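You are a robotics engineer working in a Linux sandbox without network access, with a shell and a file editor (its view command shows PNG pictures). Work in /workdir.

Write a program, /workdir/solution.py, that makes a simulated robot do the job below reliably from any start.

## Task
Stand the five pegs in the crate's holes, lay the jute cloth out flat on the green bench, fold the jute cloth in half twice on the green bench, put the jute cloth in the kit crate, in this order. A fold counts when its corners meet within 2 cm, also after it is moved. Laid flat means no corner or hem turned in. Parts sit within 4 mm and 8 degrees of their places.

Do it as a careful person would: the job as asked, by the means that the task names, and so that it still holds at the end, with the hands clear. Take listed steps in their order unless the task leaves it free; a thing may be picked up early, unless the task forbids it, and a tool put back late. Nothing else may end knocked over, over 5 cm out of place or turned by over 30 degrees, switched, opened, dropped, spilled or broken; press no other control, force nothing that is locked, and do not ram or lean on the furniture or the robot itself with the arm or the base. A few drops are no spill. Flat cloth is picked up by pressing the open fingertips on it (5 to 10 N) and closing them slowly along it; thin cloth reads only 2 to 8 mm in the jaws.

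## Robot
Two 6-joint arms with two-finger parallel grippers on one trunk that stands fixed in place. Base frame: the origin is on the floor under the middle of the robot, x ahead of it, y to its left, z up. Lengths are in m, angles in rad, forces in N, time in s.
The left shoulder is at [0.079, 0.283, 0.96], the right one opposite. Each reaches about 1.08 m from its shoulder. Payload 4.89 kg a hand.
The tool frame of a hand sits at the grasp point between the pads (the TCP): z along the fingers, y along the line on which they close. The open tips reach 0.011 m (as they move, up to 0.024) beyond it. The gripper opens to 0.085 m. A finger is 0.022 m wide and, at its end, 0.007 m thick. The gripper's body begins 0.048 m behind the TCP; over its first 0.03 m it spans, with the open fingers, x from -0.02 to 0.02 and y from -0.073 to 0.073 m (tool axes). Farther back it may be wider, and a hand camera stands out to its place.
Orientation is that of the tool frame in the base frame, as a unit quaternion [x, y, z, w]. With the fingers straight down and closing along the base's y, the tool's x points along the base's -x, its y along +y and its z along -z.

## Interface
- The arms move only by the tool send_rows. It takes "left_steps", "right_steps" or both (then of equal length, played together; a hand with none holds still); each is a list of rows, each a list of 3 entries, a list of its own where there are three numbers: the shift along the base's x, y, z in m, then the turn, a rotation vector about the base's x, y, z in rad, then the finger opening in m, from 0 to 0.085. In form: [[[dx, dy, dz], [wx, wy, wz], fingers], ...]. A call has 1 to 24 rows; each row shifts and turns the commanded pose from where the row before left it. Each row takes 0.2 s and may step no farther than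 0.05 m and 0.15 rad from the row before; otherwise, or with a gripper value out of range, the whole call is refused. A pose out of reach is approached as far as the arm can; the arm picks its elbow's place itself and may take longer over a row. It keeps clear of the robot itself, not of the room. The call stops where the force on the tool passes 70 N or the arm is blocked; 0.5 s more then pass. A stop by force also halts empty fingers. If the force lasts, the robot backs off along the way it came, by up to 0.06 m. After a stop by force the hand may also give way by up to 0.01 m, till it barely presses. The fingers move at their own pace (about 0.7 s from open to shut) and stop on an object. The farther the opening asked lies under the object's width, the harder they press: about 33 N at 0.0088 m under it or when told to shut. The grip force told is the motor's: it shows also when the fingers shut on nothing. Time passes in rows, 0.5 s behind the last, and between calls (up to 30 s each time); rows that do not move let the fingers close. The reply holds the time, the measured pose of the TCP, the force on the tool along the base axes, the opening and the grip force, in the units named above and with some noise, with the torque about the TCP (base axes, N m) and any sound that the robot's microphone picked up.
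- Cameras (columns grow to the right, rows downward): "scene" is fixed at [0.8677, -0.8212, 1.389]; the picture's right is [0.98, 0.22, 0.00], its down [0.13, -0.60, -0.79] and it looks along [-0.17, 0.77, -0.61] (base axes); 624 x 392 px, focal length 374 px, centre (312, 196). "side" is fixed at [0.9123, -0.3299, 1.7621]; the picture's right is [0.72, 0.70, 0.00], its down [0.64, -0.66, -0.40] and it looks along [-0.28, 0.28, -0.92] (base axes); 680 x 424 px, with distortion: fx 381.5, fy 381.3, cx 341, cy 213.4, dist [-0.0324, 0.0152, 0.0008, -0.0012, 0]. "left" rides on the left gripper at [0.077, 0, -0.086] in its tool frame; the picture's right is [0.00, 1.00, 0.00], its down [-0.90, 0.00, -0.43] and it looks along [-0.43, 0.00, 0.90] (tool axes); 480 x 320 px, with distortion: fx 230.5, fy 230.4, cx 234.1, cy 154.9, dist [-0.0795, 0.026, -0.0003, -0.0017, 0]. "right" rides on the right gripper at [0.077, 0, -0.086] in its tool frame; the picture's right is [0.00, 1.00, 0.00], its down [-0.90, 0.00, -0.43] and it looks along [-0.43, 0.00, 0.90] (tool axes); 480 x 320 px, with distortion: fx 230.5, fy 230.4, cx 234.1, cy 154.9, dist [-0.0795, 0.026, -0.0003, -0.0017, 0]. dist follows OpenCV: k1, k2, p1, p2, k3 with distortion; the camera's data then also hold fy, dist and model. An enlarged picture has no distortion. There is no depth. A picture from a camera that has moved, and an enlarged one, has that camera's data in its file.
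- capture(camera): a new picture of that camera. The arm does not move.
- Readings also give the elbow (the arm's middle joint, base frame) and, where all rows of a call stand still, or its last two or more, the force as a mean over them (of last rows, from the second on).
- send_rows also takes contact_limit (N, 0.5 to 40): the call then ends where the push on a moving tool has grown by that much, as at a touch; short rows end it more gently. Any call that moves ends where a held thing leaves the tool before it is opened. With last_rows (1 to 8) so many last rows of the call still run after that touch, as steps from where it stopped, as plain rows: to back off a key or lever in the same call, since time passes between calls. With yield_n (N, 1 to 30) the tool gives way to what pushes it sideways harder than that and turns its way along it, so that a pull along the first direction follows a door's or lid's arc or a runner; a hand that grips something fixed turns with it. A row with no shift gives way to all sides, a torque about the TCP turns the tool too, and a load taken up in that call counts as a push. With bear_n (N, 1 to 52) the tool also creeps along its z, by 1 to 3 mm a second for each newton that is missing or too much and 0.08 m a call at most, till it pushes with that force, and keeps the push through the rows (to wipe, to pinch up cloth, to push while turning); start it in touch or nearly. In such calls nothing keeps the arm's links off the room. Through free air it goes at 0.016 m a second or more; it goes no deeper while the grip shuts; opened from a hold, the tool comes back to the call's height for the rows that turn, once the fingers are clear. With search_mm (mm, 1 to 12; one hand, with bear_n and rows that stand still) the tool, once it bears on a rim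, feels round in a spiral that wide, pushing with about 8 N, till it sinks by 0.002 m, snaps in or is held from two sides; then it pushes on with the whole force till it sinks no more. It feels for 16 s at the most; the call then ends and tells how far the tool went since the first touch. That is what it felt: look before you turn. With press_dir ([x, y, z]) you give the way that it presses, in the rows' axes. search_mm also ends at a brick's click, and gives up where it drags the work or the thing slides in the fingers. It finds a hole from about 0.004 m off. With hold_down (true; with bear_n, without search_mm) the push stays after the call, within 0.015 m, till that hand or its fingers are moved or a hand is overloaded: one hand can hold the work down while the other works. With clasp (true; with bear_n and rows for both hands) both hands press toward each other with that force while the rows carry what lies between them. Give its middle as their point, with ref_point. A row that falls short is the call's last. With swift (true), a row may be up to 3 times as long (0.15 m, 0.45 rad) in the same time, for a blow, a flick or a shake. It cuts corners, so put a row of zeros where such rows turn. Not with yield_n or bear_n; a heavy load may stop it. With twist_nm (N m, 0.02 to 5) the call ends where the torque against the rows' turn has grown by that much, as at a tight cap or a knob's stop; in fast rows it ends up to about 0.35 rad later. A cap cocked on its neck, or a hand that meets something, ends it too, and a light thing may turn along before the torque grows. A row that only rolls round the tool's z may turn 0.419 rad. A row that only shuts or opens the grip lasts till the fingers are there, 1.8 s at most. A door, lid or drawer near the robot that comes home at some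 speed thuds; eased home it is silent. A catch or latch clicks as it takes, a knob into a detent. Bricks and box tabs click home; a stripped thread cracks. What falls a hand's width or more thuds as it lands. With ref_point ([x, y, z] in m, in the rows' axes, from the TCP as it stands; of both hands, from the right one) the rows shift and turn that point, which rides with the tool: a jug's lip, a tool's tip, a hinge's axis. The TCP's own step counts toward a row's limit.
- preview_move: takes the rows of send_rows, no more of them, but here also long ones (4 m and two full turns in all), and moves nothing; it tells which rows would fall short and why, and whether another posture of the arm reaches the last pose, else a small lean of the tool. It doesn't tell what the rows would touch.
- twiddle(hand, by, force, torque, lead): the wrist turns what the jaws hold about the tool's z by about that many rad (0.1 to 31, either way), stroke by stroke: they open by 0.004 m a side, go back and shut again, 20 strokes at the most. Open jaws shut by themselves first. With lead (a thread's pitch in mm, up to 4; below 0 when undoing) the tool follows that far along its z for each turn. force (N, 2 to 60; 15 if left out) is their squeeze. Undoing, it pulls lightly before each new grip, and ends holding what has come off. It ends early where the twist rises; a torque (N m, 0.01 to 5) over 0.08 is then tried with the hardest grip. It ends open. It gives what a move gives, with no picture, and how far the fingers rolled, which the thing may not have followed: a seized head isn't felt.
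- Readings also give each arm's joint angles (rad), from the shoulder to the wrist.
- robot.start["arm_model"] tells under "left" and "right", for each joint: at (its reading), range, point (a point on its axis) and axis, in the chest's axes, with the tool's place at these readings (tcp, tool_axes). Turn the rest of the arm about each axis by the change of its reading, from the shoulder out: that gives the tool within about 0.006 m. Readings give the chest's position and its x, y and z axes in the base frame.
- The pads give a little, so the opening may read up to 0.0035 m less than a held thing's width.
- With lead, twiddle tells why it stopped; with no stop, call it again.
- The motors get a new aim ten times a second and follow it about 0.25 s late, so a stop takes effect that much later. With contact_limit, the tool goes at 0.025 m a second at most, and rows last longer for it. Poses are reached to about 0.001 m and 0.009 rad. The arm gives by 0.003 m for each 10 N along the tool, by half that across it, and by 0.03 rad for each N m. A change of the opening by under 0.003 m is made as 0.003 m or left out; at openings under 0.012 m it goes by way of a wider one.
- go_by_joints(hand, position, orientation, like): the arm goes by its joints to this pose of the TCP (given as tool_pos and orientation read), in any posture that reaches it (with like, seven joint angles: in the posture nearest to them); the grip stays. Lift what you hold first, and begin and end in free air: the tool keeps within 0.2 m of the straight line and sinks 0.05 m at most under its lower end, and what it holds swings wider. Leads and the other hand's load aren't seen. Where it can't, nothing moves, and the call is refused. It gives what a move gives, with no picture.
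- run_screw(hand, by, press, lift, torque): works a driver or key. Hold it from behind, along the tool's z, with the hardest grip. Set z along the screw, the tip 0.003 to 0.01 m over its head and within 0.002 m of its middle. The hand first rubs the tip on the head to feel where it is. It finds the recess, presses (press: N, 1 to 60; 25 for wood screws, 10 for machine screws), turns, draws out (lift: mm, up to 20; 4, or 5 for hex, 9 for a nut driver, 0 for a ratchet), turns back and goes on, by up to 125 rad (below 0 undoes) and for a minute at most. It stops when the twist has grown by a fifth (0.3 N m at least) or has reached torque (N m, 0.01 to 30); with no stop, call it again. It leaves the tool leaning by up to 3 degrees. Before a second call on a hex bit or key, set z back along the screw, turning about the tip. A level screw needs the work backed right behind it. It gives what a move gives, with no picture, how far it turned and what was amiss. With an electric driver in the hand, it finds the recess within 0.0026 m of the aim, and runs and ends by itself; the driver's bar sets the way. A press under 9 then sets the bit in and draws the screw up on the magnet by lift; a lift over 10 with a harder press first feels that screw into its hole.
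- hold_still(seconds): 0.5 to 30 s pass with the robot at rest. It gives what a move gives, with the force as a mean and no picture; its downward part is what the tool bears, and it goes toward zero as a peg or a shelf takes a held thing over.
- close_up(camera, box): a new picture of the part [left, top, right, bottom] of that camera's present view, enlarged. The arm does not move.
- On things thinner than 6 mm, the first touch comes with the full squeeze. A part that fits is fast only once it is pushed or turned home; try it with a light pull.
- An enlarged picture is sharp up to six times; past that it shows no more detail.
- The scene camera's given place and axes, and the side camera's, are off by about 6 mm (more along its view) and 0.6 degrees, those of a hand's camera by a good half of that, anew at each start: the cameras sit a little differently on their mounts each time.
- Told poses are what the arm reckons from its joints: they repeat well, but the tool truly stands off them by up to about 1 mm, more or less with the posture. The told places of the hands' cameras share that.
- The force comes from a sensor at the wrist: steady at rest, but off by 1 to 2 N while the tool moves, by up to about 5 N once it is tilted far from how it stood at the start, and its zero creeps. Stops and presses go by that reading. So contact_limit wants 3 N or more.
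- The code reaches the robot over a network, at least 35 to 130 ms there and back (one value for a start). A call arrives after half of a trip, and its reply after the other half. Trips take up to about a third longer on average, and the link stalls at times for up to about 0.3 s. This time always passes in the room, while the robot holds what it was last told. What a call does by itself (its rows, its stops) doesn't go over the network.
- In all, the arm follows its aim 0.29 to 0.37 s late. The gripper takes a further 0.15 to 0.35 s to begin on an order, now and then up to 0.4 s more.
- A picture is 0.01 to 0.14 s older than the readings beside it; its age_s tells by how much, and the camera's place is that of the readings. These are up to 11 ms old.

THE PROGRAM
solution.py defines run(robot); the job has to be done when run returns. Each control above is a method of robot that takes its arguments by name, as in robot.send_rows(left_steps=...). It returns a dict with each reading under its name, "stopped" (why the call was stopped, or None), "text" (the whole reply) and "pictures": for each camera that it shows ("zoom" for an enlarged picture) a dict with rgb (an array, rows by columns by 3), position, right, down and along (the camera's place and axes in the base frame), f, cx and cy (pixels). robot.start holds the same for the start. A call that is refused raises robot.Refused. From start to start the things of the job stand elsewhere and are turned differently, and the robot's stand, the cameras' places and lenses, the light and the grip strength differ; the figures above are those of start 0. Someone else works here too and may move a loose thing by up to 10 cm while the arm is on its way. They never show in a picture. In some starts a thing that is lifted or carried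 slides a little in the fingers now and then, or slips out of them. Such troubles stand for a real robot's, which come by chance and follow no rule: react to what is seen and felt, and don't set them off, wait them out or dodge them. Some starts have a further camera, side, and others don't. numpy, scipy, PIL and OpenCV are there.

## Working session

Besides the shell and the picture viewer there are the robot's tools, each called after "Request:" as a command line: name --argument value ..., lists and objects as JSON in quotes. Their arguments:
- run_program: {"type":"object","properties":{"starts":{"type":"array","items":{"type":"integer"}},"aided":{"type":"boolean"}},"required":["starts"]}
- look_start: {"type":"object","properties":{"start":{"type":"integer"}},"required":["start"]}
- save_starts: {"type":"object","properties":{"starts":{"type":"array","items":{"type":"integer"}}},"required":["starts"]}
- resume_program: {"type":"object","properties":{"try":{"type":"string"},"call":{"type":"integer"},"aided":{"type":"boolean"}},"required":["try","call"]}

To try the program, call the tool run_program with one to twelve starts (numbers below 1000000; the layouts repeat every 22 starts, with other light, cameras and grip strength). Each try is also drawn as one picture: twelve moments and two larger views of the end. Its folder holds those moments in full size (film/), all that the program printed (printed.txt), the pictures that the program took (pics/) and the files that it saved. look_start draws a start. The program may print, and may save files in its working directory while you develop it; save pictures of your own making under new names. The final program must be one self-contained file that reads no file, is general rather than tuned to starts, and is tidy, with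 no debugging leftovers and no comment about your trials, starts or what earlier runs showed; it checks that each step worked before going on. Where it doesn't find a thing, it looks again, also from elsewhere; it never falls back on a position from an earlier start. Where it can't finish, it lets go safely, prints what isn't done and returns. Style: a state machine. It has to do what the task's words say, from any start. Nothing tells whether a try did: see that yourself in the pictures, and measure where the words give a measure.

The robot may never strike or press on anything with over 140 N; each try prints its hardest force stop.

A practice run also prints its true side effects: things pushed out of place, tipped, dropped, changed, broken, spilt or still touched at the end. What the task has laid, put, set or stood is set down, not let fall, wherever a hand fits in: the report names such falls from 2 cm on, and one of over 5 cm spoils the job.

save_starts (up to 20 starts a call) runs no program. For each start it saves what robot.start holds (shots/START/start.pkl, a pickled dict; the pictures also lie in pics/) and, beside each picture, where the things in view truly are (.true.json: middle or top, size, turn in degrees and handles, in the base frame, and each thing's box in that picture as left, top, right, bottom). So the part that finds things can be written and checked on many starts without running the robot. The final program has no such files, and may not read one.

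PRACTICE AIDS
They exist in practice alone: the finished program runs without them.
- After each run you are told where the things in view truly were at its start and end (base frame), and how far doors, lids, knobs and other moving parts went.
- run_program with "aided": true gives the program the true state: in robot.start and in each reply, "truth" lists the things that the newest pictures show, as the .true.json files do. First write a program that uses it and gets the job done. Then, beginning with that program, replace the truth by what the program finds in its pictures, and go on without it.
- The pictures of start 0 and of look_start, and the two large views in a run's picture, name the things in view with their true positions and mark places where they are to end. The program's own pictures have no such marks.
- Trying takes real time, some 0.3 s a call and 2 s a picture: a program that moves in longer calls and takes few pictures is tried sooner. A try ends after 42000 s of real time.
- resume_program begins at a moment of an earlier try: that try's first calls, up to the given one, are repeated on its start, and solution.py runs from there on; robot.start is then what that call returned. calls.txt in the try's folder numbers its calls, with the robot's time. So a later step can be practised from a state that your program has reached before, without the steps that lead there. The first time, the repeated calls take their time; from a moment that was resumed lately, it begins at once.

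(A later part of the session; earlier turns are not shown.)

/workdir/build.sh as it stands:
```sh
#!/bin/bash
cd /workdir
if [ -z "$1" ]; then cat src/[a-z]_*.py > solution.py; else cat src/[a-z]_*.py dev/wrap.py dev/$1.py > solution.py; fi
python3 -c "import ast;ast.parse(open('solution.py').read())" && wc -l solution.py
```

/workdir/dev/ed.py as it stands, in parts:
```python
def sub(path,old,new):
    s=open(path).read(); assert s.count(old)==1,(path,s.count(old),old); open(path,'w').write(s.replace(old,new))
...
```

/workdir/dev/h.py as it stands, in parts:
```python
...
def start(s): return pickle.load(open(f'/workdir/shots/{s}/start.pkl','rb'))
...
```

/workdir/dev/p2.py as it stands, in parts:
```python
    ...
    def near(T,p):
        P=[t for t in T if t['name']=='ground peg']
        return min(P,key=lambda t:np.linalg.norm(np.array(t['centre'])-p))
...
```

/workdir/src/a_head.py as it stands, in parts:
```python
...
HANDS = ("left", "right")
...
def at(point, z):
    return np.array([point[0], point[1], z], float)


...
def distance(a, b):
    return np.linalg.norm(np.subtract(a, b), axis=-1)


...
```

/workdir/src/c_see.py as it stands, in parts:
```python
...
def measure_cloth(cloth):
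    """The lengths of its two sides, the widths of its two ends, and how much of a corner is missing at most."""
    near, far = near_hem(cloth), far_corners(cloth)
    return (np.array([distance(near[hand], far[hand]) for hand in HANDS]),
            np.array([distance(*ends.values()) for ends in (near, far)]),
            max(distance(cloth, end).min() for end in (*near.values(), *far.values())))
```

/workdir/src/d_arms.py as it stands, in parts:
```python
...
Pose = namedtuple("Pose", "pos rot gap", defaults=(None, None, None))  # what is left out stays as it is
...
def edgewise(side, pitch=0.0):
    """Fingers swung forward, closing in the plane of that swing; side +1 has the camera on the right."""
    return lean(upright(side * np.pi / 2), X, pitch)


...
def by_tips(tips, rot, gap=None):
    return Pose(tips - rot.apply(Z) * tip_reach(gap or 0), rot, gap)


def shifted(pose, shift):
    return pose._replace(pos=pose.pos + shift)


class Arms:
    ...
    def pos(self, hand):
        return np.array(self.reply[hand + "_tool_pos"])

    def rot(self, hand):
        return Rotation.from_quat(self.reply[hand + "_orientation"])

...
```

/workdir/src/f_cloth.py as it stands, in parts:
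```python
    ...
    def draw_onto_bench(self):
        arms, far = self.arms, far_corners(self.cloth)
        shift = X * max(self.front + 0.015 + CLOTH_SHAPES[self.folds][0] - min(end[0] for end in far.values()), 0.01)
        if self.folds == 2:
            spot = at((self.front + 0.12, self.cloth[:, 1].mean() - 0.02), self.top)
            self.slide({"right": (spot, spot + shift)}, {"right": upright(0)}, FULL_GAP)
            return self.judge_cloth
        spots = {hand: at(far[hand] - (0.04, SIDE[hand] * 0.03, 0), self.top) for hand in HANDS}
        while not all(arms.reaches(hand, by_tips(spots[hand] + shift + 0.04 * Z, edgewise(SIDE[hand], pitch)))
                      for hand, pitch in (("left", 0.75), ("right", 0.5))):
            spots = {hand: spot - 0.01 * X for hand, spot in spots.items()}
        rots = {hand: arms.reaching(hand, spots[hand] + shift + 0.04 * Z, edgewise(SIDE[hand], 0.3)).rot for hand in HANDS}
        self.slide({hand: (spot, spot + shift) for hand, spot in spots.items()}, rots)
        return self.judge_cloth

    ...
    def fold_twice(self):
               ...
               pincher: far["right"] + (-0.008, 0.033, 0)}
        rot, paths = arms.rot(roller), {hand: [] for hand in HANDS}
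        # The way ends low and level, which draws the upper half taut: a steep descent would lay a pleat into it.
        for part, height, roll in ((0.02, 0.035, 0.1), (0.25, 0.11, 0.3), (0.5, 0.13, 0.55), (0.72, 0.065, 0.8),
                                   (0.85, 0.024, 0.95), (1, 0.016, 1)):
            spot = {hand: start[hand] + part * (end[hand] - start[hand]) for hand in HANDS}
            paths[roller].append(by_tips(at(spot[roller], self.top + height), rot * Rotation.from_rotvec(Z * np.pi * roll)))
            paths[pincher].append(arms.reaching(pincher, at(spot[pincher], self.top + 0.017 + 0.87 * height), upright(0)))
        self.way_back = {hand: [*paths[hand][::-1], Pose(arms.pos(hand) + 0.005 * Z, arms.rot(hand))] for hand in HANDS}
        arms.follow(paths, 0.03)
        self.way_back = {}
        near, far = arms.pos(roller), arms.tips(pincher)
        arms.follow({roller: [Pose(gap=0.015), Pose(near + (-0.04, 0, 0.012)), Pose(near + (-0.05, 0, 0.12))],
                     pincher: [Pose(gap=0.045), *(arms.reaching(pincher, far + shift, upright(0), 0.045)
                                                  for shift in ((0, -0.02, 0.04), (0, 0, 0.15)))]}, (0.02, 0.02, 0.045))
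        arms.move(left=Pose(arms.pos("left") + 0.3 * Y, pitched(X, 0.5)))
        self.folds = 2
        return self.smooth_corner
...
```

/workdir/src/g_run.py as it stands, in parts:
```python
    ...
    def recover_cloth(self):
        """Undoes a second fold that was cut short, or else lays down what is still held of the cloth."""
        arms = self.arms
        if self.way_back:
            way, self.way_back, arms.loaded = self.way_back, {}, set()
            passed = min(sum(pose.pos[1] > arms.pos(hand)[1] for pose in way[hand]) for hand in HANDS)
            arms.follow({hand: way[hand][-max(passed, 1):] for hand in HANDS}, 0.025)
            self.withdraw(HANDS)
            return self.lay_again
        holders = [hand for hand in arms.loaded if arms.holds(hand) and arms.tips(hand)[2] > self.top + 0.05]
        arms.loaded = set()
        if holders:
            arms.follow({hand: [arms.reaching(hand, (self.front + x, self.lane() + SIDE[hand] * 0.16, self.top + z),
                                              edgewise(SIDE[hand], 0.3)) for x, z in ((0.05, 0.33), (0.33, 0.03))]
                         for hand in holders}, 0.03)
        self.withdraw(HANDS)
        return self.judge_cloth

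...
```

```bash
cd /workdir; ls dev; cat dev/wrap.py dev/r_all.py dev/r_slip.py dev/v.sh dev/mkres.py dev/ed.py dev/cs.py dev/lg.py dev/q.py dev/of.py
```

```text
an5.py
base.py
cl1.py
cl2.py
cl3.py
cl4.py
core.py
cs.py
e1.py
e10.py
e2.py
e3.py
e4.py
e5.py
e6.py
e7.py
e8.py
e9.py
ed.py
fp.py
fp_gen.py
h.py
kin.py
last.sh
last3.sh
lay.py
lg.py
mkres.py
mont.py
of.py
p0.py
p1.py
p2.py
q.py
r_all.py
r_edge.py
r_f2.py
r_f3.py
r_slip.py
r_t.py
r_t2.py
r_v.py
reach.py
sheet.py
show2.py
showlog.py
summ.py
summ2.py
v.sh
view.py
wrap.py
z2.py


# ======== dev wrapper
import json as _json
def log(**k):
    with open('log.jsonl','a') as f: f.write(_json.dumps(k,default=lambda o:np.round(o,4).tolist())+'\n')
class Spy:
    def __init__(s,r): s.r=r; s.start=r.start; s.Refused=r.Refused; s.truth=r.start.get('truth',[]); s.clock=r.start['clock']; s.n=0
    def __getattr__(s,name):
        def call(**k):
            rep=getattr(s.r,name)(**k); s.n+=1; s.truth=rep.get('truth',s.truth); s.clock=rep.get('clock',s.clock)
            if name=='send_rows':
                odd=[l for l in rep["text"].split("\n") if not l.startswith(("clock","left_","right_","chest","left joints","right joints","stops so far"))]
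                odd=[o for o in odd if 'changed by as much' not in o]
                if odd: log(t=s.clock,n=s.n,odd=odd)
            return rep
        return call
    def things(s,name): return [t for t in s.truth if t['name']==name]
def spied(robot):
    spy=Spy(robot); job=Job(spy); A=job.arms
    def truth():
        c=spy.things('jute cloth'); k=[t for t in spy.things('kit crate') if 'centre' in t]
        return dict(C=c[0]['own_corners'] if c else None,Q=c[0]['corners'] if c else None,open=c[0]['lies_open'] if c else None,crate=[*k[0]['centre'],k[0]['yaw']] if k else None,
                    pegs=[[*t['centre'],t['tilt']] for t in spy.things('ground peg')])
    def hook(name,extra=None):
        f=getattr(job,name)
        def g(*a,**k):
            try: r=f(*a,**k)
            except Setback as e:
                log(tag=name,t=spy.clock,n=spy.n,setback=str(e),gaps=[A.gap(h) for h in HANDS],**truth()); raise
            log(tag=name,t=spy.clock,n=spy.n,gaps=[A.gap(h) for h in HANDS],**truth(),**(extra(r,*a) if extra else {})); return r
        g.__name__=name; setattr(job,name,g)
    hook('survey',lambda r:dict(top=job.top,front=job.front,holes=job.crate.holes,cams={h:np.r_[c[0],c[1]] for h,c in A.cameras.items()}))
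    hook('read_crate',lambda r:dict(holes=job.crate.holes,free=job.free))
    hook('take_peg',lambda r,h,p,g,w:dict(peg=p))
    hook('measure_fallen',lambda r,h:dict(peg=r))
    hook('see_peg',lambda r,v,l=None:dict(peg=A.to_base('right',job.peg),level=l))
    hook('see_cloth',lambda r,*a:dict(near=r,far=far_corners(job.cloth),lane=round(job.lane(),3),area=len(job.cloth)))
    hook('judge_cloth',lambda r:dict(sizes=np.hstack(measure_cloth(job.cloth)),next=r.__name__))
    for n in ('choose_peg','draw_peg','pass_peg','set_peg','find_fallen','pick_fallen','lay_peg','recover_peg','recover_cloth','take_overhang','pinch_crease','spread','lay_again','fold_once','smooth_corner','fold_twice','stow','check_crate','draw_onto_bench'): hook(n)
    return job,spy
def zoom(job,spy,p,half=0.13,cam='scene'):
    spy.__dict__.setdefault('sv',{})
    if cam not in spy.sv: spy.sv[cam]=View(spy.capture(camera=cam)['pictures'][cam])
    v=spy.sv[cam]; c=v.pixels(np.array(p)); r=half*v.focus[0]/distance(p,v.pos)
    spy.close_up(camera=cam,box=[int(c[0]-r),int(c[1]-r*0.7),int(c[0]+r),int(c[1]+r*0.7)])
def mark(job,spy,name=''):
    c=spy.things('jute cloth')
    if c: log(tag='mark',t=spy.clock,n=spy.n,name=name,gaps=[job.arms.gap(h) for h in HANDS],C=c[0]['own_corners'],open=c[0]['lies_open'],tips=[job.arms.tips(h) for h in HANDS])
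def run(robot):
    job,spy=spied(robot); job.run()
def run(robot):
    """lets the pincher go at a part of the way that depends on the start"""
    job,spy=restored(robot); job.folds=1; A=job.arms
    send=spy.__getattr__('send_rows'); st={'done':False}
    def send_rows(**k):
        if job.way_back and not st['done']:
            st['done']=True; h=max(HANDS,key=lambda h:A.tips(h)[0]); n=VAR
            k={a:v[:n] for a,v in k.items()}; r=send(**k)
            z=[[0,0,0],[0,0,0]]; send(**{h+'_steps':[z+[0.03]]*3+[[[0,0,0.02],[0,0,0],0.03]]}); r=send(**{h+'_steps':[z+[0]]*4})
            r['text']+=f' stopped in row {n}'; return r
        return send(**k)
    spy.send_rows=send_rows
    state=job.judge_cloth
    for _ in range(12):
        try: state=state()
        except Setback as e: print(state.__name__,e); state=job.recover()
        if state is None: break
#!/bin/bash
# v.sh run runner 'dict(...)'
cd /workdir; echo "VAR=$3" > dev/r_v.py; cat dev/$2.py >> dev/r_v.py; python3 dev/mkres.py $1 r_v
"""usage: mkres.py run runner  -> solution.py with the job's knowledge from that run's log"""
import sys,json,glob,numpy as np
d,runner=sys.argv[1:3]
E=[json.loads(l) for l in open(f'/workdir/runs/{d}/log.jsonl')]
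sv=[e for e in E if e.get('tag')=='survey'][0]
holes=[e for e in E if e.get('tag')=='read_crate' and 'holes' in e][-1]['holes']
drawn=[e['peg'][0] for e in E if e.get('tag')=='take_peg' and 'peg' in e and abs(e['peg'][0][2]-e['peg'][1][2])>0.09]
src=''.join(open(f).read() for f in sorted(glob.glob('/workdir/src/[a-z]_*.py')))+open('/workdir/dev/wrap.py').read()
src+=f'''
def restored(robot):
    import pickle
    robot.start.setdefault('arm_model',{{'left':{{'point':[[0.06,0.42,0]]}},'right':{{'point':[[0.06,-0.42,0]]}}}})
    job,spy=spied(robot); A=job.arms
    job.top,job.front={sv['top']},{sv['front']}; job.crate=Crate(np.array({holes})); job.drawn=[np.array(p) for p in {drawn}]
    A.cameras={{h:(np.array(c[:6]),np.array(c[6:])) for h,c in {sv['cams']}.items()}}
    A.asked={{h:0 if A.gap(h)<0.012 else min(round(A.gap(h)*200)/200,FULL_GAP) for h in HANDS}}; job.done=1
    log(tag='survey',t=0,n=0,gaps=[0,0],top=job.top,front=job.front,cams={sv['cams']})
    log(tag='read_crate',t=0,n=0,gaps=[0,0],holes=job.crate.holes)
    return job,spy
'''
open('/workdir/solution.py','w').write(src+open(f'/workdir/dev/{runner}.py').read())
def sub(path,old,new):
    s=open(path).read(); assert s.count(old)==1,(path,s.count(old),old); open(path,'w').write(s.replace(old,new))
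def between(path,a,b,new):
    s=open(path).read(); assert s.count(a)==1,(path,a); i=s.index(a); j=s.index(b,i+1) if b else len(s); open(path,'w').write(s[:i]+new+s[j:])
"""corner spread per stage"""
import sys,json,glob,os,numpy as np
from itertools import combinations
for d in sorted(sum([glob.glob(f'/workdir/runs/{a}*') for a in sys.argv[1:]],[])):
    out=[]
    for l in open(d+'/log.jsonl'):
        e=json.loads(l); t=e.get('tag')
        if t in('fold_once','fold_twice','smooth_corner','draw_onto_bench','take_overhang','check_crate','see_cloth') and e.get('C'):
            C=np.array(e['C'])*1000; o=e['open']
            if t=='see_cloth' and o<0.35: out.append('%d'%max(np.linalg.norm(a-b) for a,b in combinations(C,2)))
            elif t=='see_cloth' and 0.4<o<0.54 and np.linalg.norm(C[0]-C[3])<60: out.append('%d/%d'%(np.linalg.norm(C[0]-C[3]),np.linalg.norm(C[1]-C[2])))
            elif t=='check_crate': out.append('END %d'%max(np.linalg.norm(a-b) for a,b in combinations(C,2)))
            elif t in('fold_once','fold_twice','smooth_corner','draw_onto_bench'): out.append(t[:6]+t[-1])
    print(os.path.basename(d),' '.join(out))
import sys,json,numpy as np
np.set_printoptions(precision=1,suppress=True,linewidth=220)
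d=sys.argv[1]; tags=sys.argv[2:]
for l in open(f'runs/{d}/log.jsonl'):
    e=json.loads(l); tag=e.get('tag','odd')
    if tags and tag not in tags: continue
    s=f"{e['t']:6.1f} n{e['n']:3d} {tag}"
    if tag=='odd': print(s,[o[:150] for o in e['odd']]); continue
    s+=f" gaps {np.array(e['gaps'])*1000}"
    if 'setback' in e: s+=' SETBACK '+e['setback']
    cr=e.get('crate')
    if 'holes' in e and cr:
        a=np.radians(cr[3]+90); c,sn=np.cos(a),np.sin(a)
        H=np.array([[cr[0]+c*-0.1435-sn*k*0.048,cr[1]+sn*-0.1435+c*k*0.048] for k in range(-2,3)])
        s+=f" holeerr {((np.array(e['holes'])[:,:2]-H)*1000)[[0,4]].ravel()} free {e.get('free')}"
    if tag=='survey' and 'top' in e: s+=f" top {e['top']} front {e['front']} cams {[ (np.array(v)[:6]*1000).round(1).tolist() for v in e['cams'].values()]}"
    if 'peg' in e:
        P=np.array(e['peg']); T=np.array(e['pegs']); 
        if len(T):
            m=P[0]+(P[1]-P[0])*0.475; k=np.argmin(np.linalg.norm(T[:,:3]-m,axis=1)); s+=f" peg {P.ravel()*1000} miderr {(m-T[k,:3])*1000} tilt {T[k,3]}"
    if cr: s+=f" crate {np.array(cr[:2])*1000} {cr[3]}"
    if 'near' in e:
        s+=f" near {np.array([e['near'][h][:2] for h in ('left','right')]).ravel()*1000} far {np.array([e['far'][h][:2] for h in ('left','right')]).ravel()*1000} lane {e['lane']} area {e['area']}"
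    if 'sizes' in e: s+=f" sizes {np.array(e['sizes'])*1000} -> {e['next']}"
    if 'free' in e and tag=='fold_once': s+=f" free {np.array([e['free'][h][:2] for h in ('left','right')]).ravel()*1000}"
    if 'tips' in e: s+=f" {e['name']} tips {np.array(e['tips']).ravel()*1000}"
    if tag in('mark','see_cloth','take_overhang','spread','fold_once','fold_twice','stow','check_crate','pinch_crease','draw_onto_bench') and e['C']: s+=f"\n            C {(np.array(e['C'])*1000).round().astype(int).tolist()} open {e['open']}"
    print(s)
"""the quarter at each look after fold 2"""
exec(open('/workdir/dev/h.py').read())
ims=[]
for d in sys.argv[1:]:
    E=entries(d); lane=[e['lane'] for e in E if 'lane' in e][0]; front=E[0]['front']
    cr=Crate(np.array([e for e in E if e.get('tag')=='read_crate' and 'holes' in e][-1]['holes']))
    last=max(int(b[:3]) for a,b in pairs(d))
    F=[os.path.basename(f)[:-4] for f in sorted(glob.glob(f'/workdir/runs/{d}/pics/*_right.png'))]
    F=[f for f in F if int(f[:3])>last]
    for f in F[:4]: ims.append(rect(d,f,(front+0.105,lane-0.1,0.748),0.16,0.125,1.15))
    ims.append(rect(d,F[-1],cr.floor+0.005*Z,0.16,0.125,1.15))
    print(d,[ (e['gaps']) for e in E if e.get('tag')=='pinch_crease'])
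tile(ims,5)
"""offsets of the top two corners from the bottom two, per stage"""
import sys,json,glob,os,numpy as np
for d in sorted(sum([glob.glob(f'/workdir/runs/{a}*') for a in sys.argv[1:]],[])):
    out=[];
    for l in open(d+'/log.jsonl'):
        e=json.loads(l); t=e.get('tag')
        if t in('take_overhang','check_crate','see_cloth','mark') and e.get('C') and e['open']<0.35:
            C=np.array(e['C'])*1000; b=(C[1]+C[2])/2
            out.append('%s[%+3d%+3d|%+3d%+3d]'%(t[0],*(C[0]-b)[:2],*(C[3]-b)[:2])+('g%.1f'%(e['gaps'][1]*1000) if t[0]=='t' else '')+('w%d'%(e['near']['left'][1]*1000-b[1]) if t[0]=='s' and len(out)==0 else ''))
    print(os.path.basename(d)[9:],' '.join(out))
```

```bash
cd /workdir; cat > /tmp/e.py <<'EOF'
import sys; sys.path.insert(0,'dev')
from ed import *
sub('src/f_cloth.py','''        self.way_back = {hand: [*paths[hand][::-1], Pose(arms.pos(hand) + 0.005 * Z, arms.rot(hand))] for hand in HANDS}
''','''        home = {roller: by_tips(at(start[roller] + 0.035 * X, self.top + 0.018), edgewise(1, 0.8)),
                pincher: Pose(arms.pos(pincher) + 0.005 * Z, arms.rot(pincher))}
        self.way_back = {hand: [*paths[hand][:0:-1], shifted(home[hand], 0.025 * Z), home[hand]] for hand in HANDS}
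''')
sub('src/g_run.py','way[hand][-max(passed, 1):]','way[hand][-max(passed, 2):]')
sub('src/c_see.py','''for hand in HANDS}



def measure_cloth''','''for hand in HANDS}


def measure_cloth''')
sub('src/c_see.py','''            max(distance(cloth, end).min() for end in (*near.values(), *far.values())))
''','''            max(distance(cloth, end).min() for end in (*near.values(), *far.values())))

''')
EOF
python3 /tmp/e.py; ./build.sh r_all; cp -r src src_bak_034
```

```text
1240 solution.py
```

Request:
run_program --starts '[58,61,68,67,71,78,79,80,81,82,83,84]' --aided true

```text
start 58: the program ran to its end; ended at 423 s after 243 calls; force stops 0; side effects: none; picture: runs/034_start58/film.png
truly, at the start (base frame, m): ground peg middle [0.74, 0.243, 0.798], turned -95.0 degrees; ground peg middle [0.78, 0.288, 0.798], turned -95.0 degrees; ground peg middle [0.812, 0.237, 0.798], turned -95.0 degrees; ground peg middle [0.852, 0.282, 0.798], turned -95.0 degrees; ground peg middle [0.884, 0.231, 0.798], turned -95.0 degrees; jute cloth middle [0.746, -0.001, 0.743], its own corners [[0.603, 0.159, 0.741], [0.603, -0.185, 0.742], [0.635, -0.084, 0.742], [0.745, 0.069, 0.743]], 54% lying open; green bench top [0.86, -0.01, 0.74], turned -90.0 degrees; kit crate top [0.839, -0.37, 0.745], turned -90.0 degrees; peg block middle [0.816, 0.264, 0.757], turned -95.0 degrees; kit crate middle [0.82, -0.37, 0.76], turned -90.0 degrees
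truly, at the end (base frame, m): ground peg middle [0.675, -0.466, 0.798], turned 101.0 degrees; ground peg middle [0.675, -0.323, 0.798], turned 96.0 degrees; ground peg middle [0.675, -0.418, 0.798], turned 101.0 degrees; ground peg middle [0.676, -0.275, 0.798], turned 96.0 degrees; ground peg middle [0.675, -0.37, 0.798], turned 99.0 degrees; jute cloth middle [0.822, -0.367, 0.755], its own corners [[0.731, -0.45, 0.751], [0.722, -0.457, 0.746], [0.723, -0.457, 0.748], [0.721, -0.434, 0.75]], 23% lying open; green bench top [0.86, -0.01, 0.74], turned -90.0 degrees; kit crate top [0.838, -0.37, 0.745], turned -90.0 degrees; kit crate middle [0.819, -0.37, 0.76], turned -90.0 degrees; peg block middle [0.816, 0.264, 0.757], turned -95.0 degrees

start 61: the program ran to its end; ended at 417 s after 243 calls; force stops 0; side effects: none; picture: runs/034_start61/film.png
truly, at the start (base frame, m): ground peg middle [0.707, 0.3, 0.798], turned -76.0 degrees; ground peg middle [0.73, 0.355, 0.798], turned -76.0 degrees; ground peg middle [0.776, 0.317, 0.798], turned -76.0 degrees; ground peg middle [0.8, 0.373, 0.798], turned -76.0 degrees; ground peg middle [0.846, 0.335, 0.798], turned -76.0 degrees; jute cloth middle [0.798, 0.032, 0.743], its own corners [[0.654, 0.192, 0.741], [0.655, -0.152, 0.742], [0.686, -0.051, 0.742], [0.797, 0.102, 0.743]], 55% lying open; green bench top [0.86, 0.04, 0.74], turned -90.0 degrees; kit crate top [0.839, -0.32, 0.745], turned -90.0 degrees; kit crate middle [0.82, -0.32, 0.76], turned -90.0 degrees; peg block middle [0.771, 0.344, 0.757], turned -76.0 degrees
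truly, at the end (base frame, m): ground peg middle [0.678, -0.417, 0.798], turned 115.0 degrees; ground peg middle [0.677, -0.273, 0.798], turned 109.0 degrees; ground peg middle [0.678, -0.369, 0.798], turned 109.0 degrees; ground peg middle [0.678, -0.225, 0.798], turned 107.0 degrees; ground peg middle [0.677, -0.321, 0.798], turned 105.0 degrees; jute cloth middle [0.825, -0.313, 0.751], its own corners [[0.742, -0.402, 0.752], [0.725, -0.408, 0.746], [0.728, -0.411, 0.747], [0.74, -0.388, 0.75]], 26% lying open; green bench top [0.86, 0.04, 0.74], turned -90.0 degrees; kit crate top [0.838, -0.321, 0.745], turned -90.0 degrees; kit crate middle [0.819, -0.321, 0.76], turned -90.0 degrees; peg block middle [0.771, 0.344, 0.757], turned -76.0 degrees

start 68: the program ran to its end; ended at 422 s after 243 calls; force stops 0; side effects: none; picture: runs/034_start68/film.png
truly, at the start (base frame, m): ground peg middle [0.718, 0.284, 0.798], turned -72.0 degrees; ground peg middle [0.737, 0.34, 0.798], turned -72.0 degrees; ground peg middle [0.786, 0.306, 0.798], turned -72.0 degrees; ground peg middle [0.806, 0.363, 0.798], turned -72.0 degrees; ground peg middle [0.855, 0.328, 0.798], turned -72.0 degrees; jute cloth middle [0.778, -0.016, 0.744], its own corners [[0.634, 0.144, 0.741], [0.635, -0.2, 0.742], [0.666, -0.099, 0.742], [0.775, 0.054, 0.743]], 55% lying open; green bench top [0.86, -0.01, 0.74], turned -90.0 degrees; kit crate top [0.839, -0.37, 0.745], turned -90.0 degrees; peg block middle [0.779, 0.332, 0.757], turned -72.0 degrees; kit crate middle [0.82, -0.37, 0.76], turned -90.0 degrees
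truly, at the end (base frame, m): ground peg middle [0.676, -0.466, 0.798], turned 111.0 degrees; ground peg middle [0.678, -0.37, 0.798], turned 115.0 degrees; ground peg middle [0.677, -0.417, 0.798], turned 116.0 degrees; ground peg middle [0.678, -0.274, 0.798], turned 111.0 degrees; ground peg middle [0.678, -0.322, 0.798], turned 103.0 degrees; jute cloth middle [0.826, -0.359, 0.749], its own corners [[0.729, -0.436, 0.754], [0.727, -0.459, 0.746], [0.725, -0.458, 0.747], [0.725, -0.432, 0.75]], 27% lying open; green bench top [0.86, -0.01, 0.74], turned -90.0 degrees; kit crate top [0.839, -0.37, 0.745], turned -90.0 degrees; kit crate middle [0.82, -0.37, 0.76], turned -90.0 degrees; peg block middle [0.779, 0.332, 0.757], turned -72.0 degrees

start 67: the program ran to its end; ended at 441 s after 255 calls; force stops 0; side effects: none; picture: runs/034_start67/film.png
truly, at the start (base frame, m): ground peg middle [0.729, 0.13, 0.798], turned -68.0 degrees; ground peg middle [0.744, 0.188, 0.798], turned -68.0 degrees; ground peg middle [0.796, 0.157, 0.798], turned -68.0 degrees; ground peg middle [0.811, 0.215, 0.798], turned -68.0 degrees; ground peg middle [0.863, 0.184, 0.798], turned -68.0 degrees; jute cloth middle [0.834, -0.111, 0.743], its own corners [[0.655, 0.008, 0.741], [0.742, -0.325, 0.742], [0.747, -0.22, 0.742], [0.814, -0.041, 0.744]], 56% lying open; green bench top [0.91, -0.11, 0.74], turned -90.0 degrees; kit crate top [0.889, -0.47, 0.745], turned -90.0 degrees; peg block middle [0.787, 0.182, 0.757], turned -68.0 degrees
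truly, at the end (base frame, m): ground peg middle [0.729, -0.567, 0.798], turned 136.0 degrees; ground peg middle [0.729, -0.471, 0.798], turned 132.0 degrees; ground peg middle [0.729, -0.519, 0.798], turned 133.0 degrees; ground peg middle [0.729, -0.375, 0.798], turned 129.0 degrees; ground peg middle [0.729, -0.423, 0.798], turned 130.0 degrees; jute cloth middle [0.873, -0.459, 0.75], its own corners [[0.785, -0.553, 0.754], [0.779, -0.561, 0.746], [0.78, -0.56, 0.748], [0.782, -0.545, 0.749]], 26% lying open; green bench top [0.91, -0.11, 0.74], turned -90.0 degrees; kit crate top [0.89, -0.47, 0.745], turned -90.0 degrees; kit crate middle [0.87, -0.47, 0.76], turned -90.0 degrees; peg block middle [0.787, 0.182, 0.757], turned -68.0 degrees

start 71: the program ran to its end; ended at 422 s after 243 calls; force stops 0; side effects: none; picture: runs/034_start71/film.png
truly, at the start (base frame, m): ground peg middle [0.826, 0.277, 0.798], turned -58.0 degrees; ground peg middle [0.83, 0.336, 0.798], turned -58.0 degrees; ground peg middle [0.887, 0.315, 0.798], turned -58.0 degrees; ground peg middle [0.891, 0.375, 0.798], turned -58.0 degrees; ground peg middle [0.947, 0.354, 0.798], turned -58.0 degrees; jute cloth middle [0.862, -0.003, 0.744], its own corners [[0.682, 0.116, 0.741], [0.769, -0.217, 0.742], [0.774, -0.111, 0.742], [0.843, 0.064, 0.743]], 56% lying open; green bench top [0.86, -0.01, 0.74], turned -90.0 degrees; kit crate top [0.839, -0.37, 0.745], turned -90.0 degrees; kit crate middle [0.82, -0.37, 0.76], turned -90.0 degrees
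truly, at the end (base frame, m): ground peg middle [0.675, -0.466, 0.798], turned 134.0 degrees; ground peg middle [0.677, -0.418, 0.798], turned 130.0 degrees; ground peg middle [0.676, -0.37, 0.798], turned 132.0 degrees; ground peg middle [0.677, -0.323, 0.798], turned 129.0 degrees; ground peg middle [0.675, -0.274, 0.798], turned 130.0 degrees; jute cloth middle [0.829, -0.366, 0.75], its own corners [[0.729, -0.45, 0.753], [0.733, -0.46, 0.746], [0.728, -0.457, 0.747], [0.723, -0.446, 0.748]], 26% lying open; green bench top [0.86, -0.01, 0.74], turned -90.0 degrees; kit crate top [0.838, -0.37, 0.745], turned -90.0 degrees; kit crate middle [0.818, -0.37, 0.76], turned -90.0 degrees; peg block middle [0.874, 0.338, 0.757], turned -58.0 degrees

start 78: the program ran to its end; ended at 412 s after 243 calls; force stops 0; side effects: none; picture: runs/034_start78/film.png
truly, at the start (base frame, m): ground peg middle [0.817, 0.242, 0.798], turned -97.0 degrees; ground peg middle [0.859, 0.285, 0.798], turned -97.0 degrees; ground peg middle [0.889, 0.233, 0.798], turned -97.0 degrees; ground peg middle [0.931, 0.276, 0.798], turned -97.0 degrees; ground peg middle [0.96, 0.224, 0.798], turned -97.0 degrees; jute cloth middle [0.861, -0.03, 0.743], its own corners [[0.694, 0.107, 0.741], [0.747, -0.233, 0.742], [0.763, -0.129, 0.742], [0.847, 0.04, 0.743]], 55% lying open; green bench top [0.86, -0.01, 0.74], turned -90.0 degrees; kit crate top [0.839, -0.37, 0.745], turned -90.0 degrees; kit crate middle [0.82, -0.37, 0.76], turned -90.0 degrees; peg block middle [0.894, 0.259, 0.757], turned -97.0 degrees
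truly, at the end (base frame, m): ground peg middle [0.675, -0.466, 0.798], turned 97.0 degrees; ground peg middle [0.675, -0.37, 0.798], turned 92.0 degrees; ground peg middle [0.676, -0.418, 0.798], turned 96.0 degrees; ground peg middle [0.677, -0.273, 0.798], turned 93.0 degrees; ground peg middle [0.676, -0.321, 0.798], turned 98.0 degrees; jute cloth middle [0.824, -0.365, 0.753], its own corners [[0.734, -0.456, 0.753], [0.719, -0.45, 0.746], [0.721, -0.453, 0.748], [0.732, -0.454, 0.749]], 25% lying open; green bench top [0.86, -0.01, 0.74], turned -90.0 degrees; kit crate top [0.839, -0.37, 0.745], turned -90.0 degrees; kit crate middle [0.819, -0.37, 0.76], turned -90.0 degrees; peg block middle [0.894, 0.259, 0.757], turned -97.0 degrees

start 79: the program ran to its end; ended at 414 s after 243 calls; force stops 0; side effects: none; picture: runs/034_start79/film.png
truly, at the start (base frame, m): ground peg middle [0.676, 0.286, 0.798], turned -95.0 degrees; ground peg middle [0.717, 0.33, 0.798], turned -95.0 degrees; ground peg middle [0.748, 0.279, 0.798], turned -95.0 degrees; ground peg middle [0.788, 0.324, 0.798], turned -95.0 degrees; ground peg middle [0.82, 0.273, 0.798], turned -95.0 degrees; jute cloth middle [0.822, -0.031, 0.743], its own corners [[0.682, 0.133, 0.741], [0.675, -0.211, 0.742], [0.708, -0.111, 0.742], [0.823, 0.039, 0.743]], 55% lying open; green bench top [0.86, -0.01, 0.74], turned -90.0 degrees; kit crate top [0.839, -0.37, 0.745], turned -90.0 degrees; peg block middle [0.752, 0.306, 0.757], turned -95.0 degrees; kit crate middle [0.82, -0.37, 0.76], turned -90.0 degrees
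truly, at the end (base frame, m): ground peg middle [0.677, -0.371, 0.798], turned 100.0 degrees; ground peg middle [0.675, -0.275, 0.798], turned 96.0 degrees; ground peg middle [0.677, -0.466, 0.798], turned 97.0 degrees; ground peg middle [0.677, -0.322, 0.798], turned 94.0 degrees; ground peg middle [0.677, -0.418, 0.798], turned 97.0 degrees; jute cloth middle [0.826, -0.364, 0.75], its own corners [[0.738, -0.458, 0.754], [0.724, -0.455, 0.746], [0.724, -0.455, 0.748], [0.737, -0.456, 0.749]], 26% lying open; green bench top [0.86, -0.01, 0.74], turned -90.0 degrees; kit crate top [0.838, -0.37, 0.745], turned -90.0 degrees; kit crate middle [0.819, -0.37, 0.76], turned -90.0 degrees; peg block middle [0.752, 0.306, 0.757], turned -95.0 degrees

start 80: the program ran to its end; ended at 405 s after 243 calls; force stops 0; side effects: none; picture: runs/034_start80/film.png
truly, at the start (base frame, m): ground peg middle [0.74, 0.243, 0.798], turned -95.0 degrees; ground peg middle [0.78, 0.288, 0.798], turned -95.0 degrees; ground peg middle [0.812, 0.237, 0.798], turned -95.0 degrees; ground peg middle [0.852, 0.282, 0.798], turned -95.0 degrees; ground peg middle [0.884, 0.231, 0.798], turned -95.0 degrees; jute cloth middle [0.746, -0.001, 0.743], its own corners [[0.603, 0.159, 0.741], [0.603, -0.185, 0.742], [0.635, -0.084, 0.742], [0.745, 0.069, 0.743]], 54% lying open; green bench top [0.86, -0.01, 0.74], turned -90.0 degrees; kit crate top [0.839, -0.37, 0.745], turned -90.0 degrees; peg block middle [0.816, 0.264, 0.757], turned -95.0 degrees; kit crate middle [0.82, -0.37, 0.76], turned -90.0 degrees
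truly, at the end (base frame, m): ground peg middle [0.677, -0.465, 0.798], turned 101.0 degrees; ground peg middle [0.676, -0.323, 0.798], turned 96.0 degrees; ground peg middle [0.677, -0.418, 0.798], turned 101.0 degrees; ground peg middle [0.675, -0.273, 0.798], turned 97.0 degrees; ground peg middle [0.675, -0.369, 0.798], turned 100.0 degrees; jute cloth middle [0.823, -0.368, 0.749], its own corners [[0.726, -0.45, 0.754], [0.719, -0.456, 0.746], [0.717, -0.455, 0.747], [0.72, -0.446, 0.749]], 26% lying open; green bench top [0.86, -0.01, 0.74], turned -90.0 degrees; kit crate top [0.838, -0.37, 0.745], turned -90.0 degrees; kit crate middle [0.819, -0.37, 0.76], turned -90.0 degrees; peg block middle [0.816, 0.264, 0.757], turned -95.0 degrees

start 81: the program ran to its end; ended at 472 s after 281 calls; force stops 0; side effects: none; picture: runs/034_start81/film.png
truly, at the start (base frame, m): ground peg middle [0.672, 0.214, 0.798], turned -54.0 degrees; ground peg middle [0.673, 0.274, 0.798], turned -54.0 degrees; ground peg middle [0.73, 0.256, 0.798], turned -54.0 degrees; ground peg middle [0.731, 0.316, 0.798], turned -54.0 degrees; ground peg middle [0.789, 0.298, 0.798], turned -54.0 degrees; jute cloth middle [0.811, 0.038, 0.744], its own corners [[0.633, 0.159, 0.741], [0.718, -0.175, 0.742], [0.724, -0.069, 0.742], [0.791, 0.107, 0.743]], 56% lying open; green bench top [0.86, -0.01, 0.74], turned -90.0 degrees; kit crate top [0.839, -0.37, 0.745], turned -90.0 degrees; peg block middle [0.716, 0.279, 0.757], turned -54.0 degrees; kit crate middle [0.82, -0.37, 0.76], turned -90.0 degrees
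truly, at the end (base frame, m): ground peg middle [0.675, -0.466, 0.798], turned 144.0 degrees; ground peg middle [0.678, -0.37, 0.798], turned 139.0 degrees; ground peg middle [0.678, -0.418, 0.798], turned 139.0 degrees; ground peg middle [0.678, -0.274, 0.798], turned 135.0 degrees; ground peg middle [0.675, -0.322, 0.798], turned 136.0 degrees; jute cloth middle [0.826, -0.363, 0.75], its own corners [[0.733, -0.46, 0.753], [0.734, -0.461, 0.746], [0.734, -0.457, 0.748], [0.73, -0.457, 0.749]], 26% lying open; green bench top [0.86, -0.01, 0.74], turned -90.0 degrees; kit crate top [0.838, -0.37, 0.745], turned -90.0 degrees; kit crate middle [0.819, -0.37, 0.76], turned -90.0 degrees; peg block middle [0.716, 0.279, 0.757], turned -54.0 degrees
fold_once: the cloth does not slide over the bench's edge

start 82: the program ran to its end; ended at 414 s after 243 calls; force stops 0; side effects: none; picture: runs/034_start82/film.png
truly, at the start (base frame, m): ground peg middle [0.802, 0.238, 0.798], turned -88.0 degrees; ground peg middle [0.836, 0.287, 0.798], turned -88.0 degrees; ground peg middle [0.874, 0.241, 0.798], turned -88.0 degrees; ground peg middle [0.908, 0.29, 0.798], turned -88.0 degrees; ground peg middle [0.946, 0.244, 0.798], turned -88.0 degrees; jute cloth middle [0.839, -0.001, 0.743], its own corners [[0.734, 0.187, 0.741], [0.658, -0.149, 0.742], [0.712, -0.057, 0.742], [0.854, 0.068, 0.743]], 56% lying open; green bench top [0.86, -0.01, 0.74], turned -90.0 degrees; kit crate top [0.839, -0.37, 0.745], turned -90.0 degrees; peg block middle [0.875, 0.268, 0.757], turned -88.0 degrees; kit crate middle [0.82, -0.37, 0.76], turned -90.0 degrees
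truly, at the end (base frame, m): ground peg middle [0.675, -0.466, 0.798], turned 106.0 degrees; ground peg middle [0.678, -0.37, 0.798], turned 103.0 degrees; ground peg middle [0.676, -0.418, 0.798], turned 104.0 degrees; ground peg middle [0.677, -0.273, 0.798], turned 102.0 degrees; ground peg middle [0.676, -0.322, 0.798], turned 105.0 degrees; jute cloth middle [0.821, -0.359, 0.749], its own corners [[0.731, -0.45, 0.752], [0.722, -0.459, 0.746], [0.723, -0.459, 0.748], [0.73, -0.441, 0.749]], 27% lying open; green bench top [0.86, -0.01, 0.74], turned -90.0 degrees; kit crate top [0.839, -0.37, 0.745], turned -90.0 degrees; kit crate middle [0.819, -0.37, 0.76], turned -90.0 degrees; peg block middle [0.875, 0.268, 0.757], turned -88.0 degrees

start 83: the program ran to its end; ended at 407 s after 243 calls; force stops 0; side effects: none; picture: runs/034_start83/film.png
truly, at the start (base frame, m): ground peg middle [0.707, 0.3, 0.798], turned -76.0 degrees; ground peg middle [0.73, 0.355, 0.798], turned -76.0 degrees; ground peg middle [0.776, 0.317, 0.798], turned -76.0 degrees; ground peg middle [0.8, 0.373, 0.798], turned -76.0 degrees; ground peg middle [0.846, 0.335, 0.798], turned -76.0 degrees; jute cloth middle [0.798, 0.032, 0.743], its own corners [[0.654, 0.192, 0.741], [0.655, -0.152, 0.742], [0.686, -0.051, 0.742], [0.797, 0.102, 0.743]], 55% lying open; green bench top [0.86, 0.04, 0.74], turned -90.0 degrees; kit crate top [0.839, -0.32, 0.745], turned -90.0 degrees; kit crate middle [0.82, -0.32, 0.76], turned -90.0 degrees; peg block middle [0.771, 0.344, 0.757], turned -76.0 degrees
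truly, at the end (base frame, m): ground peg middle [0.678, -0.416, 0.798], turned 114.0 degrees; ground peg middle [0.678, -0.32, 0.798], turned 109.0 degrees; ground peg middle [0.678, -0.368, 0.798], turned 111.0 degrees; ground peg middle [0.678, -0.224, 0.798], turned 107.0 degrees; ground peg middle [0.678, -0.272, 0.798], turned 109.0 degrees; jute cloth middle [0.83, -0.324, 0.753], its own corners [[0.729, -0.405, 0.753], [0.723, -0.397, 0.746], [0.721, -0.397, 0.748], [0.722, -0.403, 0.748]], 23% lying open; green bench top [0.86, 0.04, 0.74], turned -90.0 degrees; kit crate top [0.839, -0.32, 0.745], turned -90.0 degrees; kit crate middle [0.819, -0.32, 0.76], turned -90.0 degrees; peg block middle [0.771, 0.344, 0.757], turned -76.0 degrees

start 84: the program ran to its end; ended at 412 s after 243 calls; force stops 0; side effects: none; picture: runs/034_start84/film.png
truly, at the start (base frame, m): ground peg middle [0.823, 0.242, 0.798], turned -76.0 degrees; ground peg middle [0.846, 0.297, 0.798], turned -76.0 degrees; ground peg middle [0.893, 0.259, 0.798], turned -76.0 degrees; ground peg middle [0.916, 0.314, 0.798], turned -76.0 degrees; ground peg middle [0.963, 0.276, 0.798], turned -76.0 degrees; jute cloth middle [0.827, 0.007, 0.744], its own corners [[0.655, 0.137, 0.741], [0.723, -0.2, 0.742], [0.734, -0.096, 0.742], [0.808, 0.076, 0.743]], 55% lying open; green bench top [0.86, -0.01, 0.74], turned -90.0 degrees; kit crate top [0.839, -0.37, 0.745], turned -90.0 degrees; kit crate middle [0.82, -0.37, 0.76], turned -90.0 degrees
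truly, at the end (base frame, m): ground peg middle [0.678, -0.466, 0.798], turned 114.0 degrees; ground peg middle [0.678, -0.37, 0.798], turned 111.0 degrees; ground peg middle [0.678, -0.418, 0.798], turned 114.0 degrees; ground peg middle [0.678, -0.275, 0.798], turned 110.0 degrees; ground peg middle [0.678, -0.322, 0.798], turned 107.0 degrees; jute cloth middle [0.827, -0.36, 0.75], its own corners [[0.733, -0.458, 0.753], [0.736, -0.457, 0.746], [0.737, -0.455, 0.748], [0.736, -0.458, 0.749]], 26% lying open; green bench top [0.86, -0.01, 0.74], turned -90.0 degrees; kit crate top [0.839, -0.37, 0.745], turned -90.0 degrees; kit crate middle [0.819, -0.37, 0.76], turned -90.0 degrees; peg block middle [0.888, 0.285, 0.757], turned -76.0 degrees
```

```bash
cd /workdir; python3 dev/cs.py 034; python3 dev/of.py 034; python3 dev/lg.py 034_start81 see_cloth fold_once judge_cloth spread| cut -c1-220 | head -60
```

```text
034_start58 fold_oe 5/1 9/3 fold_te 27 smoothr 28 draw_oh 25 27 END 23
034_start61 fold_oe 5/3 7/3 fold_te 29 smoothr 29 draw_oh 24 25 END 26
034_start67 draw_oh draw_oh fold_oe 4/2 9/3 fold_te 27 smoothr 32 draw_oh 21 21 END 16
034_start68 fold_oe 4/4 8/6 fold_te 37 smoothr 38 draw_oh 36 37 END 27
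034_start71 fold_oe 6/7 8/6 fold_te 29 smoothr 28 draw_oh 27 26 END 17
034_start78 fold_oe 4/3 8/3 fold_te 12 smoothr 13 draw_oh 11 13 END 17
034_start79 fold_oe 2/2 4/2 fold_te 18 smoothr 17 draw_oh 13 18 END 16
034_start80 fold_oe 4/3 7/3 fold_te 21 smoothr 21 draw_oh 18 17 END 12
034_start81 fold_oe draw_oh draw_oh fold_oe 5/6 9/6 fold_te 19 smoothr 19 draw_oh 17 14 END 7
034_start82 fold_oe 5/2 9/2 fold_te 28 smoothr 26 draw_oh 25 25 END 19
034_start83 fold_oe 5/7 9/6 fold_te 11 smoothr 11 draw_oh 10 11 END 12
034_start84 fold_oe 6/4 12/3 fold_te 12 smoothr 13 draw_oh 13 13 END 7
58 s[ +3+10| -2+24]w171 s[ +2+10| -3+25] s[ +6+10| +0+24] s[ +4 +9| -3+24] t[ +1 +5| -3+19]g4.4 c[ +8 +7| -1+23]
61 s[ +4 +9| +3+23]w173 s[ +4 +9| +3+23] s[ +7 +9| +6+22] s[ +6 +9| +5+22] t[ +5 +8| +5+20]g3.8 c[+15 +7|+13+21]
67 s[ -4 +9| -3+22]w172 s[ -9 +9| -8+21] s[ +1 +8| +2+20] s[ +0 +8| +1+18] t[ +1 +7| +1+16]g6.9 c[ +5 +7| +2+15]
68 s[ -1+24| -4+35]w172 s[ -1+24| -4+36] s[ -1+24| -4+35] s[ -1+24| -4+35] t[ -2+20| -4+31]g4.4 c[ +3+22| -1+26]
71 s[ -5+13| -9+25]w172 s[ -7+10| -9+23] s[ -6+10| -8+22] s[ -7+10| -8+22] t[ -8 +6| -9+16]g5.3 c[ -1 +8| -7+12]
78 s[ +4 -3| +4 +2]w166 s[ +4 -3| +4 +2] s[ +7 -3| +5 +2] s[ +5 -3| +4 +2] t[ +5 -3| +4 +1]g4.8 c[+14 -4|+12 -2]
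79 s[ +9 -5| +7 +0]w166 s[ +8 -6| +6 +0] s[ +9 -6| +8 +0] s[ +8 -5| +6 +0] t[ +7 -6| +6 -1]g6.0 c[+14 -3|+13 -1]
80 s[ +0 +7| -1+17]w172 s[ +0 +7| -2+17] s[ +1 +8| +0+17] s[ +1 +6| +0+14] t[ +1 +6| -1+12]g5.3 c[ +8 +5| +2 +9]
81 s[ -5 +4| -6+14]w165 s[ -6 +3| -7+13] s[ -5 +2| -6+12] s[ -6 +0| -6 +9] t[ -6 -3| -7 +4]g4.8 c[ -1 -1| -4 +2]
82 s[ +6 +9| +5+25]w176 s[ +6 +8| +5+24] s[ +6 +8| +6+24] s[ +4 +8| +4+23] t[ +3 +5| +3+19]g4.4 c[ +8 +9| +7+18]
83 s[ -4 -4| -3 +0]w164 s[ -5 -4| -3 -1] s[ -3 -4| -3 -2] s[ -5 -4| -3 -1] t[ -3 -4| -3 -2]g5.6 c[ +7 -8| +0 -6]
84 s[-10 -2| -3 -1]w172 s[-12 -2| -3 -1] s[-11 -1| -3 -1] s[-11 -1| -3 -1] t[-10 +0| -3 -1]g5.5 c[ -3 -2| +0 -2]
 233.7 n166 see_cloth gaps [85.2 84.8] crate [ 819. -370.] -90.0 near [ 634.   159.4  717.8 -173.4] far [ 924.1  178.2  928.1 -123.8] lane -0.022 area 76621
            C [[633, 159, 741], [718, -175, 742], [724, -69, 742], [791, 107, 743]] open 0.56
 233.7 n166 judge_cloth gaps [85.2 84.8] crate [ 819. -370.] -90.0 sizes [290.7 216.1 343.2 302.   13.4] -> spread
 246.5 n172 see_cloth gaps [85.2 85.2] crate [ 819. -370.] -90.0 near [ 572.1  152.5  567.  -192.5] far [ 814.1  151.2  782.1 -193.8] lane -0.022 area 76876
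            C [[569, 153, 733], [563, -192, 730], [599, -90, 743], [712, 62, 743]] open 0.57
 269.5 n179 spread gaps [29.6 29.6] crate [ 819. -370.] -90.0
            C [[1044, 154, 741], [1042, -199, 741], [605, -199, 741], [608, 154, 745]] open 1.0
 272.7 n182 see_cloth gaps [84.8 85.2] crate [ 819. -370.] -90.0 near [ 605.8  156.8  605.7 -199.1] far [1041.1  155.2 1043.1 -197.8] lane -0.022 area 140444
            C [[1044, 154, 741], [1042, -199, 741], [605, -199, 741], [608, 154, 745]] open 1.0
 272.7 n182 judge_cloth gaps [84.8 85.2] crate [ 819. -370.] -90.0 sizes [435.3 437.4 355.9 353.    4.6] -> fold_once
 284.9 n188 see_cloth gaps [85.2 85.2] crate [ 819. -370.] -90.0 near [ 565.6  153.2  584.9 -202. ] far [ 999.1  175.2 1005.1 -178.8] lane -0.022 area 127148
            C [[1001, 177, 741], [1019, -178, 741], [583, -203, 741], [565, 151, 737]] open 1.0
 295.8 n194 see_cloth gaps [85.2 84.8] crate [ 819. -370.] -90.0 near [ 565.8  155.4  578.  -200.2] far [ 994.1  176.2 1002.1 -178.8] lane -0.022 area 125842
            C [[997, 177, 741], [1014, -178, 741], [576, -201, 741], [563, 153, 731]] open 1.0
 306.8 n200 see_cloth gaps [85.2 85.2] crate [ 819. -370.] -90.0 near [ 568.9  156.8  575.2 -199.3] far [ 991.1  175.2 1006.1 -179.8] lane -0.022 area 124929
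            C [[993, 176, 741], [1009, -180, 741], [572, -201, 737], [564, 153, 722]] open 0.99
 306.8 n200 fold_once gaps [85.2 85.2] SETBACK the cloth does not slide over the bench's edge crate [ 819. -370.] -90.0
            C [[993, 176, 741], [1009, -180, 741], [572, -201, 737], [564, 153, 722]] open 0.99
 315.5 n208 see_cloth gaps [85.2 85.2] crate [ 819. -370.] -90.0 near [ 568.8  158.9  573.3 -199.2] far [ 992.1  175.2 1009.1 -179.8] lane -0.022 area 138537
            C [[993, 176, 741], [1009, -180, 741], [572, -201, 737], [564, 153, 722]] open 0.99
 315.5 n208 judge_cloth gaps [85.2 85.2] crate [ 819. -370.] -90.0 sizes [423.6 436.2 358.1 355.4   7.9] -> draw_onto_bench
 326.8 n214 see_cloth gaps [85.2 85.2] crate [ 819. -370.] -90.0 near [ 592.7  161.2  602.2 -196.4] far [1026.1  174.2 1042.1 -180.8] lane -0.022 area 141852
            C [[1029, 174, 741], [1042, -180, 741], [604, -199, 741], [592, 156, 744]] open 1.0
 326.8 n214 judge_cloth gaps [85.2 85.2] crate [ 819. -370.] -90.0 sizes [433.6 440.2 357.8 355.4   4.5] -> draw_onto_bench
 337.6 n220 see_cloth gaps [85.2 85.2] crate [ 819. -370.] -90.0 near [ 600.8  158.8  615.3 -199.1] far [1038.1  174.2 1053.1 -179.8] lane -0.022 area 142052
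            C [[1040, 173, 741], [1052, -180, 741], [614, -198, 741], [603, 157, 744]] open 1.0
 337.6 n220 judge_cloth gaps [85.2 85.2] crate [ 819. -370.] -90.0 sizes [437.6 438.2 358.2 354.3   4.6] -> fold_once
 349.1 n226 see_cloth gaps [85.2 84.8] crate [ 819. -370.] -90.0 near [ 567.8  156.   570.1 -199. ] far [ 999.1  158.2 1002.1 -196.8] lane -0.022 area 125267
            C [[1002, 157, 741], [1001, -198, 741], [566, -199, 731], [566, 155, 735]] open 0.99
 370.5 n235 fold_once gaps [14.8 14.8] crate [ 819. -370.] -90.0
            C [[617, 159, 741], [618, -196, 741], [615, -193, 746], [619, 160, 746]] open 0.52
 374.0 n238 see_cloth gaps [85.2 85.2] crate [ 819. -370.] -90.0 near [ 617.4  162.1  614.5 -195.3] far [ 832.1  154.2  836.1 -203.8] lane -0.022 area 75524
            C [[617, 159, 741], [618, -196, 741], [615, -193, 746], [619, 160, 746]] open 0.52
 374.0 n238 judge_cloth gaps [85.2 85.2] crate [ 819. -370.] -90.0 sizes [214.8 221.8 357.4 358.    4.4] -> fold_twice
 385.5 n244 see_cloth gaps [85.2 85.2] crate [ 819. -370.] -90.0 near [ 566.1  156.3  568.  -198.7] far [ 779.1  156.2  786.1 -205.8] lane -0.022 area 74022
            C [[567, 155, 731], [569, -200, 736], [565, -197, 740], [564, 155, 740]] open 0.5
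 416.8 n255 see_cloth gaps [85.2 85.2] crate [ 819. -370.] -90.0 near [ 551.8  -41.4  563.4 -206.5] far [ 780.1  -37.8  781.1 -211.8] lane -0.022 area 37648
            C [[561, -203, 745], [569, -208, 736], [564, -206, 737], [560, -193, 745]] open 0.25
 427.2 n260 see_cloth gaps [85.2 85.2] crate [ 819. -370.] -90.0 near [ 554.5  -40.4  561.5 -205.5] far [ 782.1  -43.8  777.1 -216.8] lane -0.022 area 37536
            C [[559, -203, 744], [567, -208, 736], [563, -205, 737], [558, -193, 744]] open 0.26
 427.2 n260 judge_cloth gaps [85.2 85.2] crate [ 819. -370.] -90.0 sizes [227.6 215.9 165.2 173.1   5.9] -> draw_onto_bench
 435.7 n265 see_cloth gaps [85.2 85.2] crate [ 819. -370.] -90.0 near [ 594.5  -38.3  601.4 -206.3] far [ 825.1  -41.8  819.1 -216.8] lane -0.022 area 38224
            C [[600, -204, 748], [607, -208, 741], [603, -205, 744], [599, -194, 747]] open 0.26
 435.7 n265 judge_cloth gaps [85.2 85.2] crate [ 819. -370.] -90.0 sizes [230.7 217.9 168.1 175.1   4.3] -> stow
 443.7 n270 see_cloth gaps [85.2 85.2] crate [ 819. -370.] -90.0 near [ 562.1  -38.6  563.  -206.6] far [ 792.1  -48.8  781.1 -223.8] lane -0.022 area 38395
            C [[560, -206, 748], [568, -207, 737], [564, -204, 738], [560, -196, 743]] open 0.26
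```

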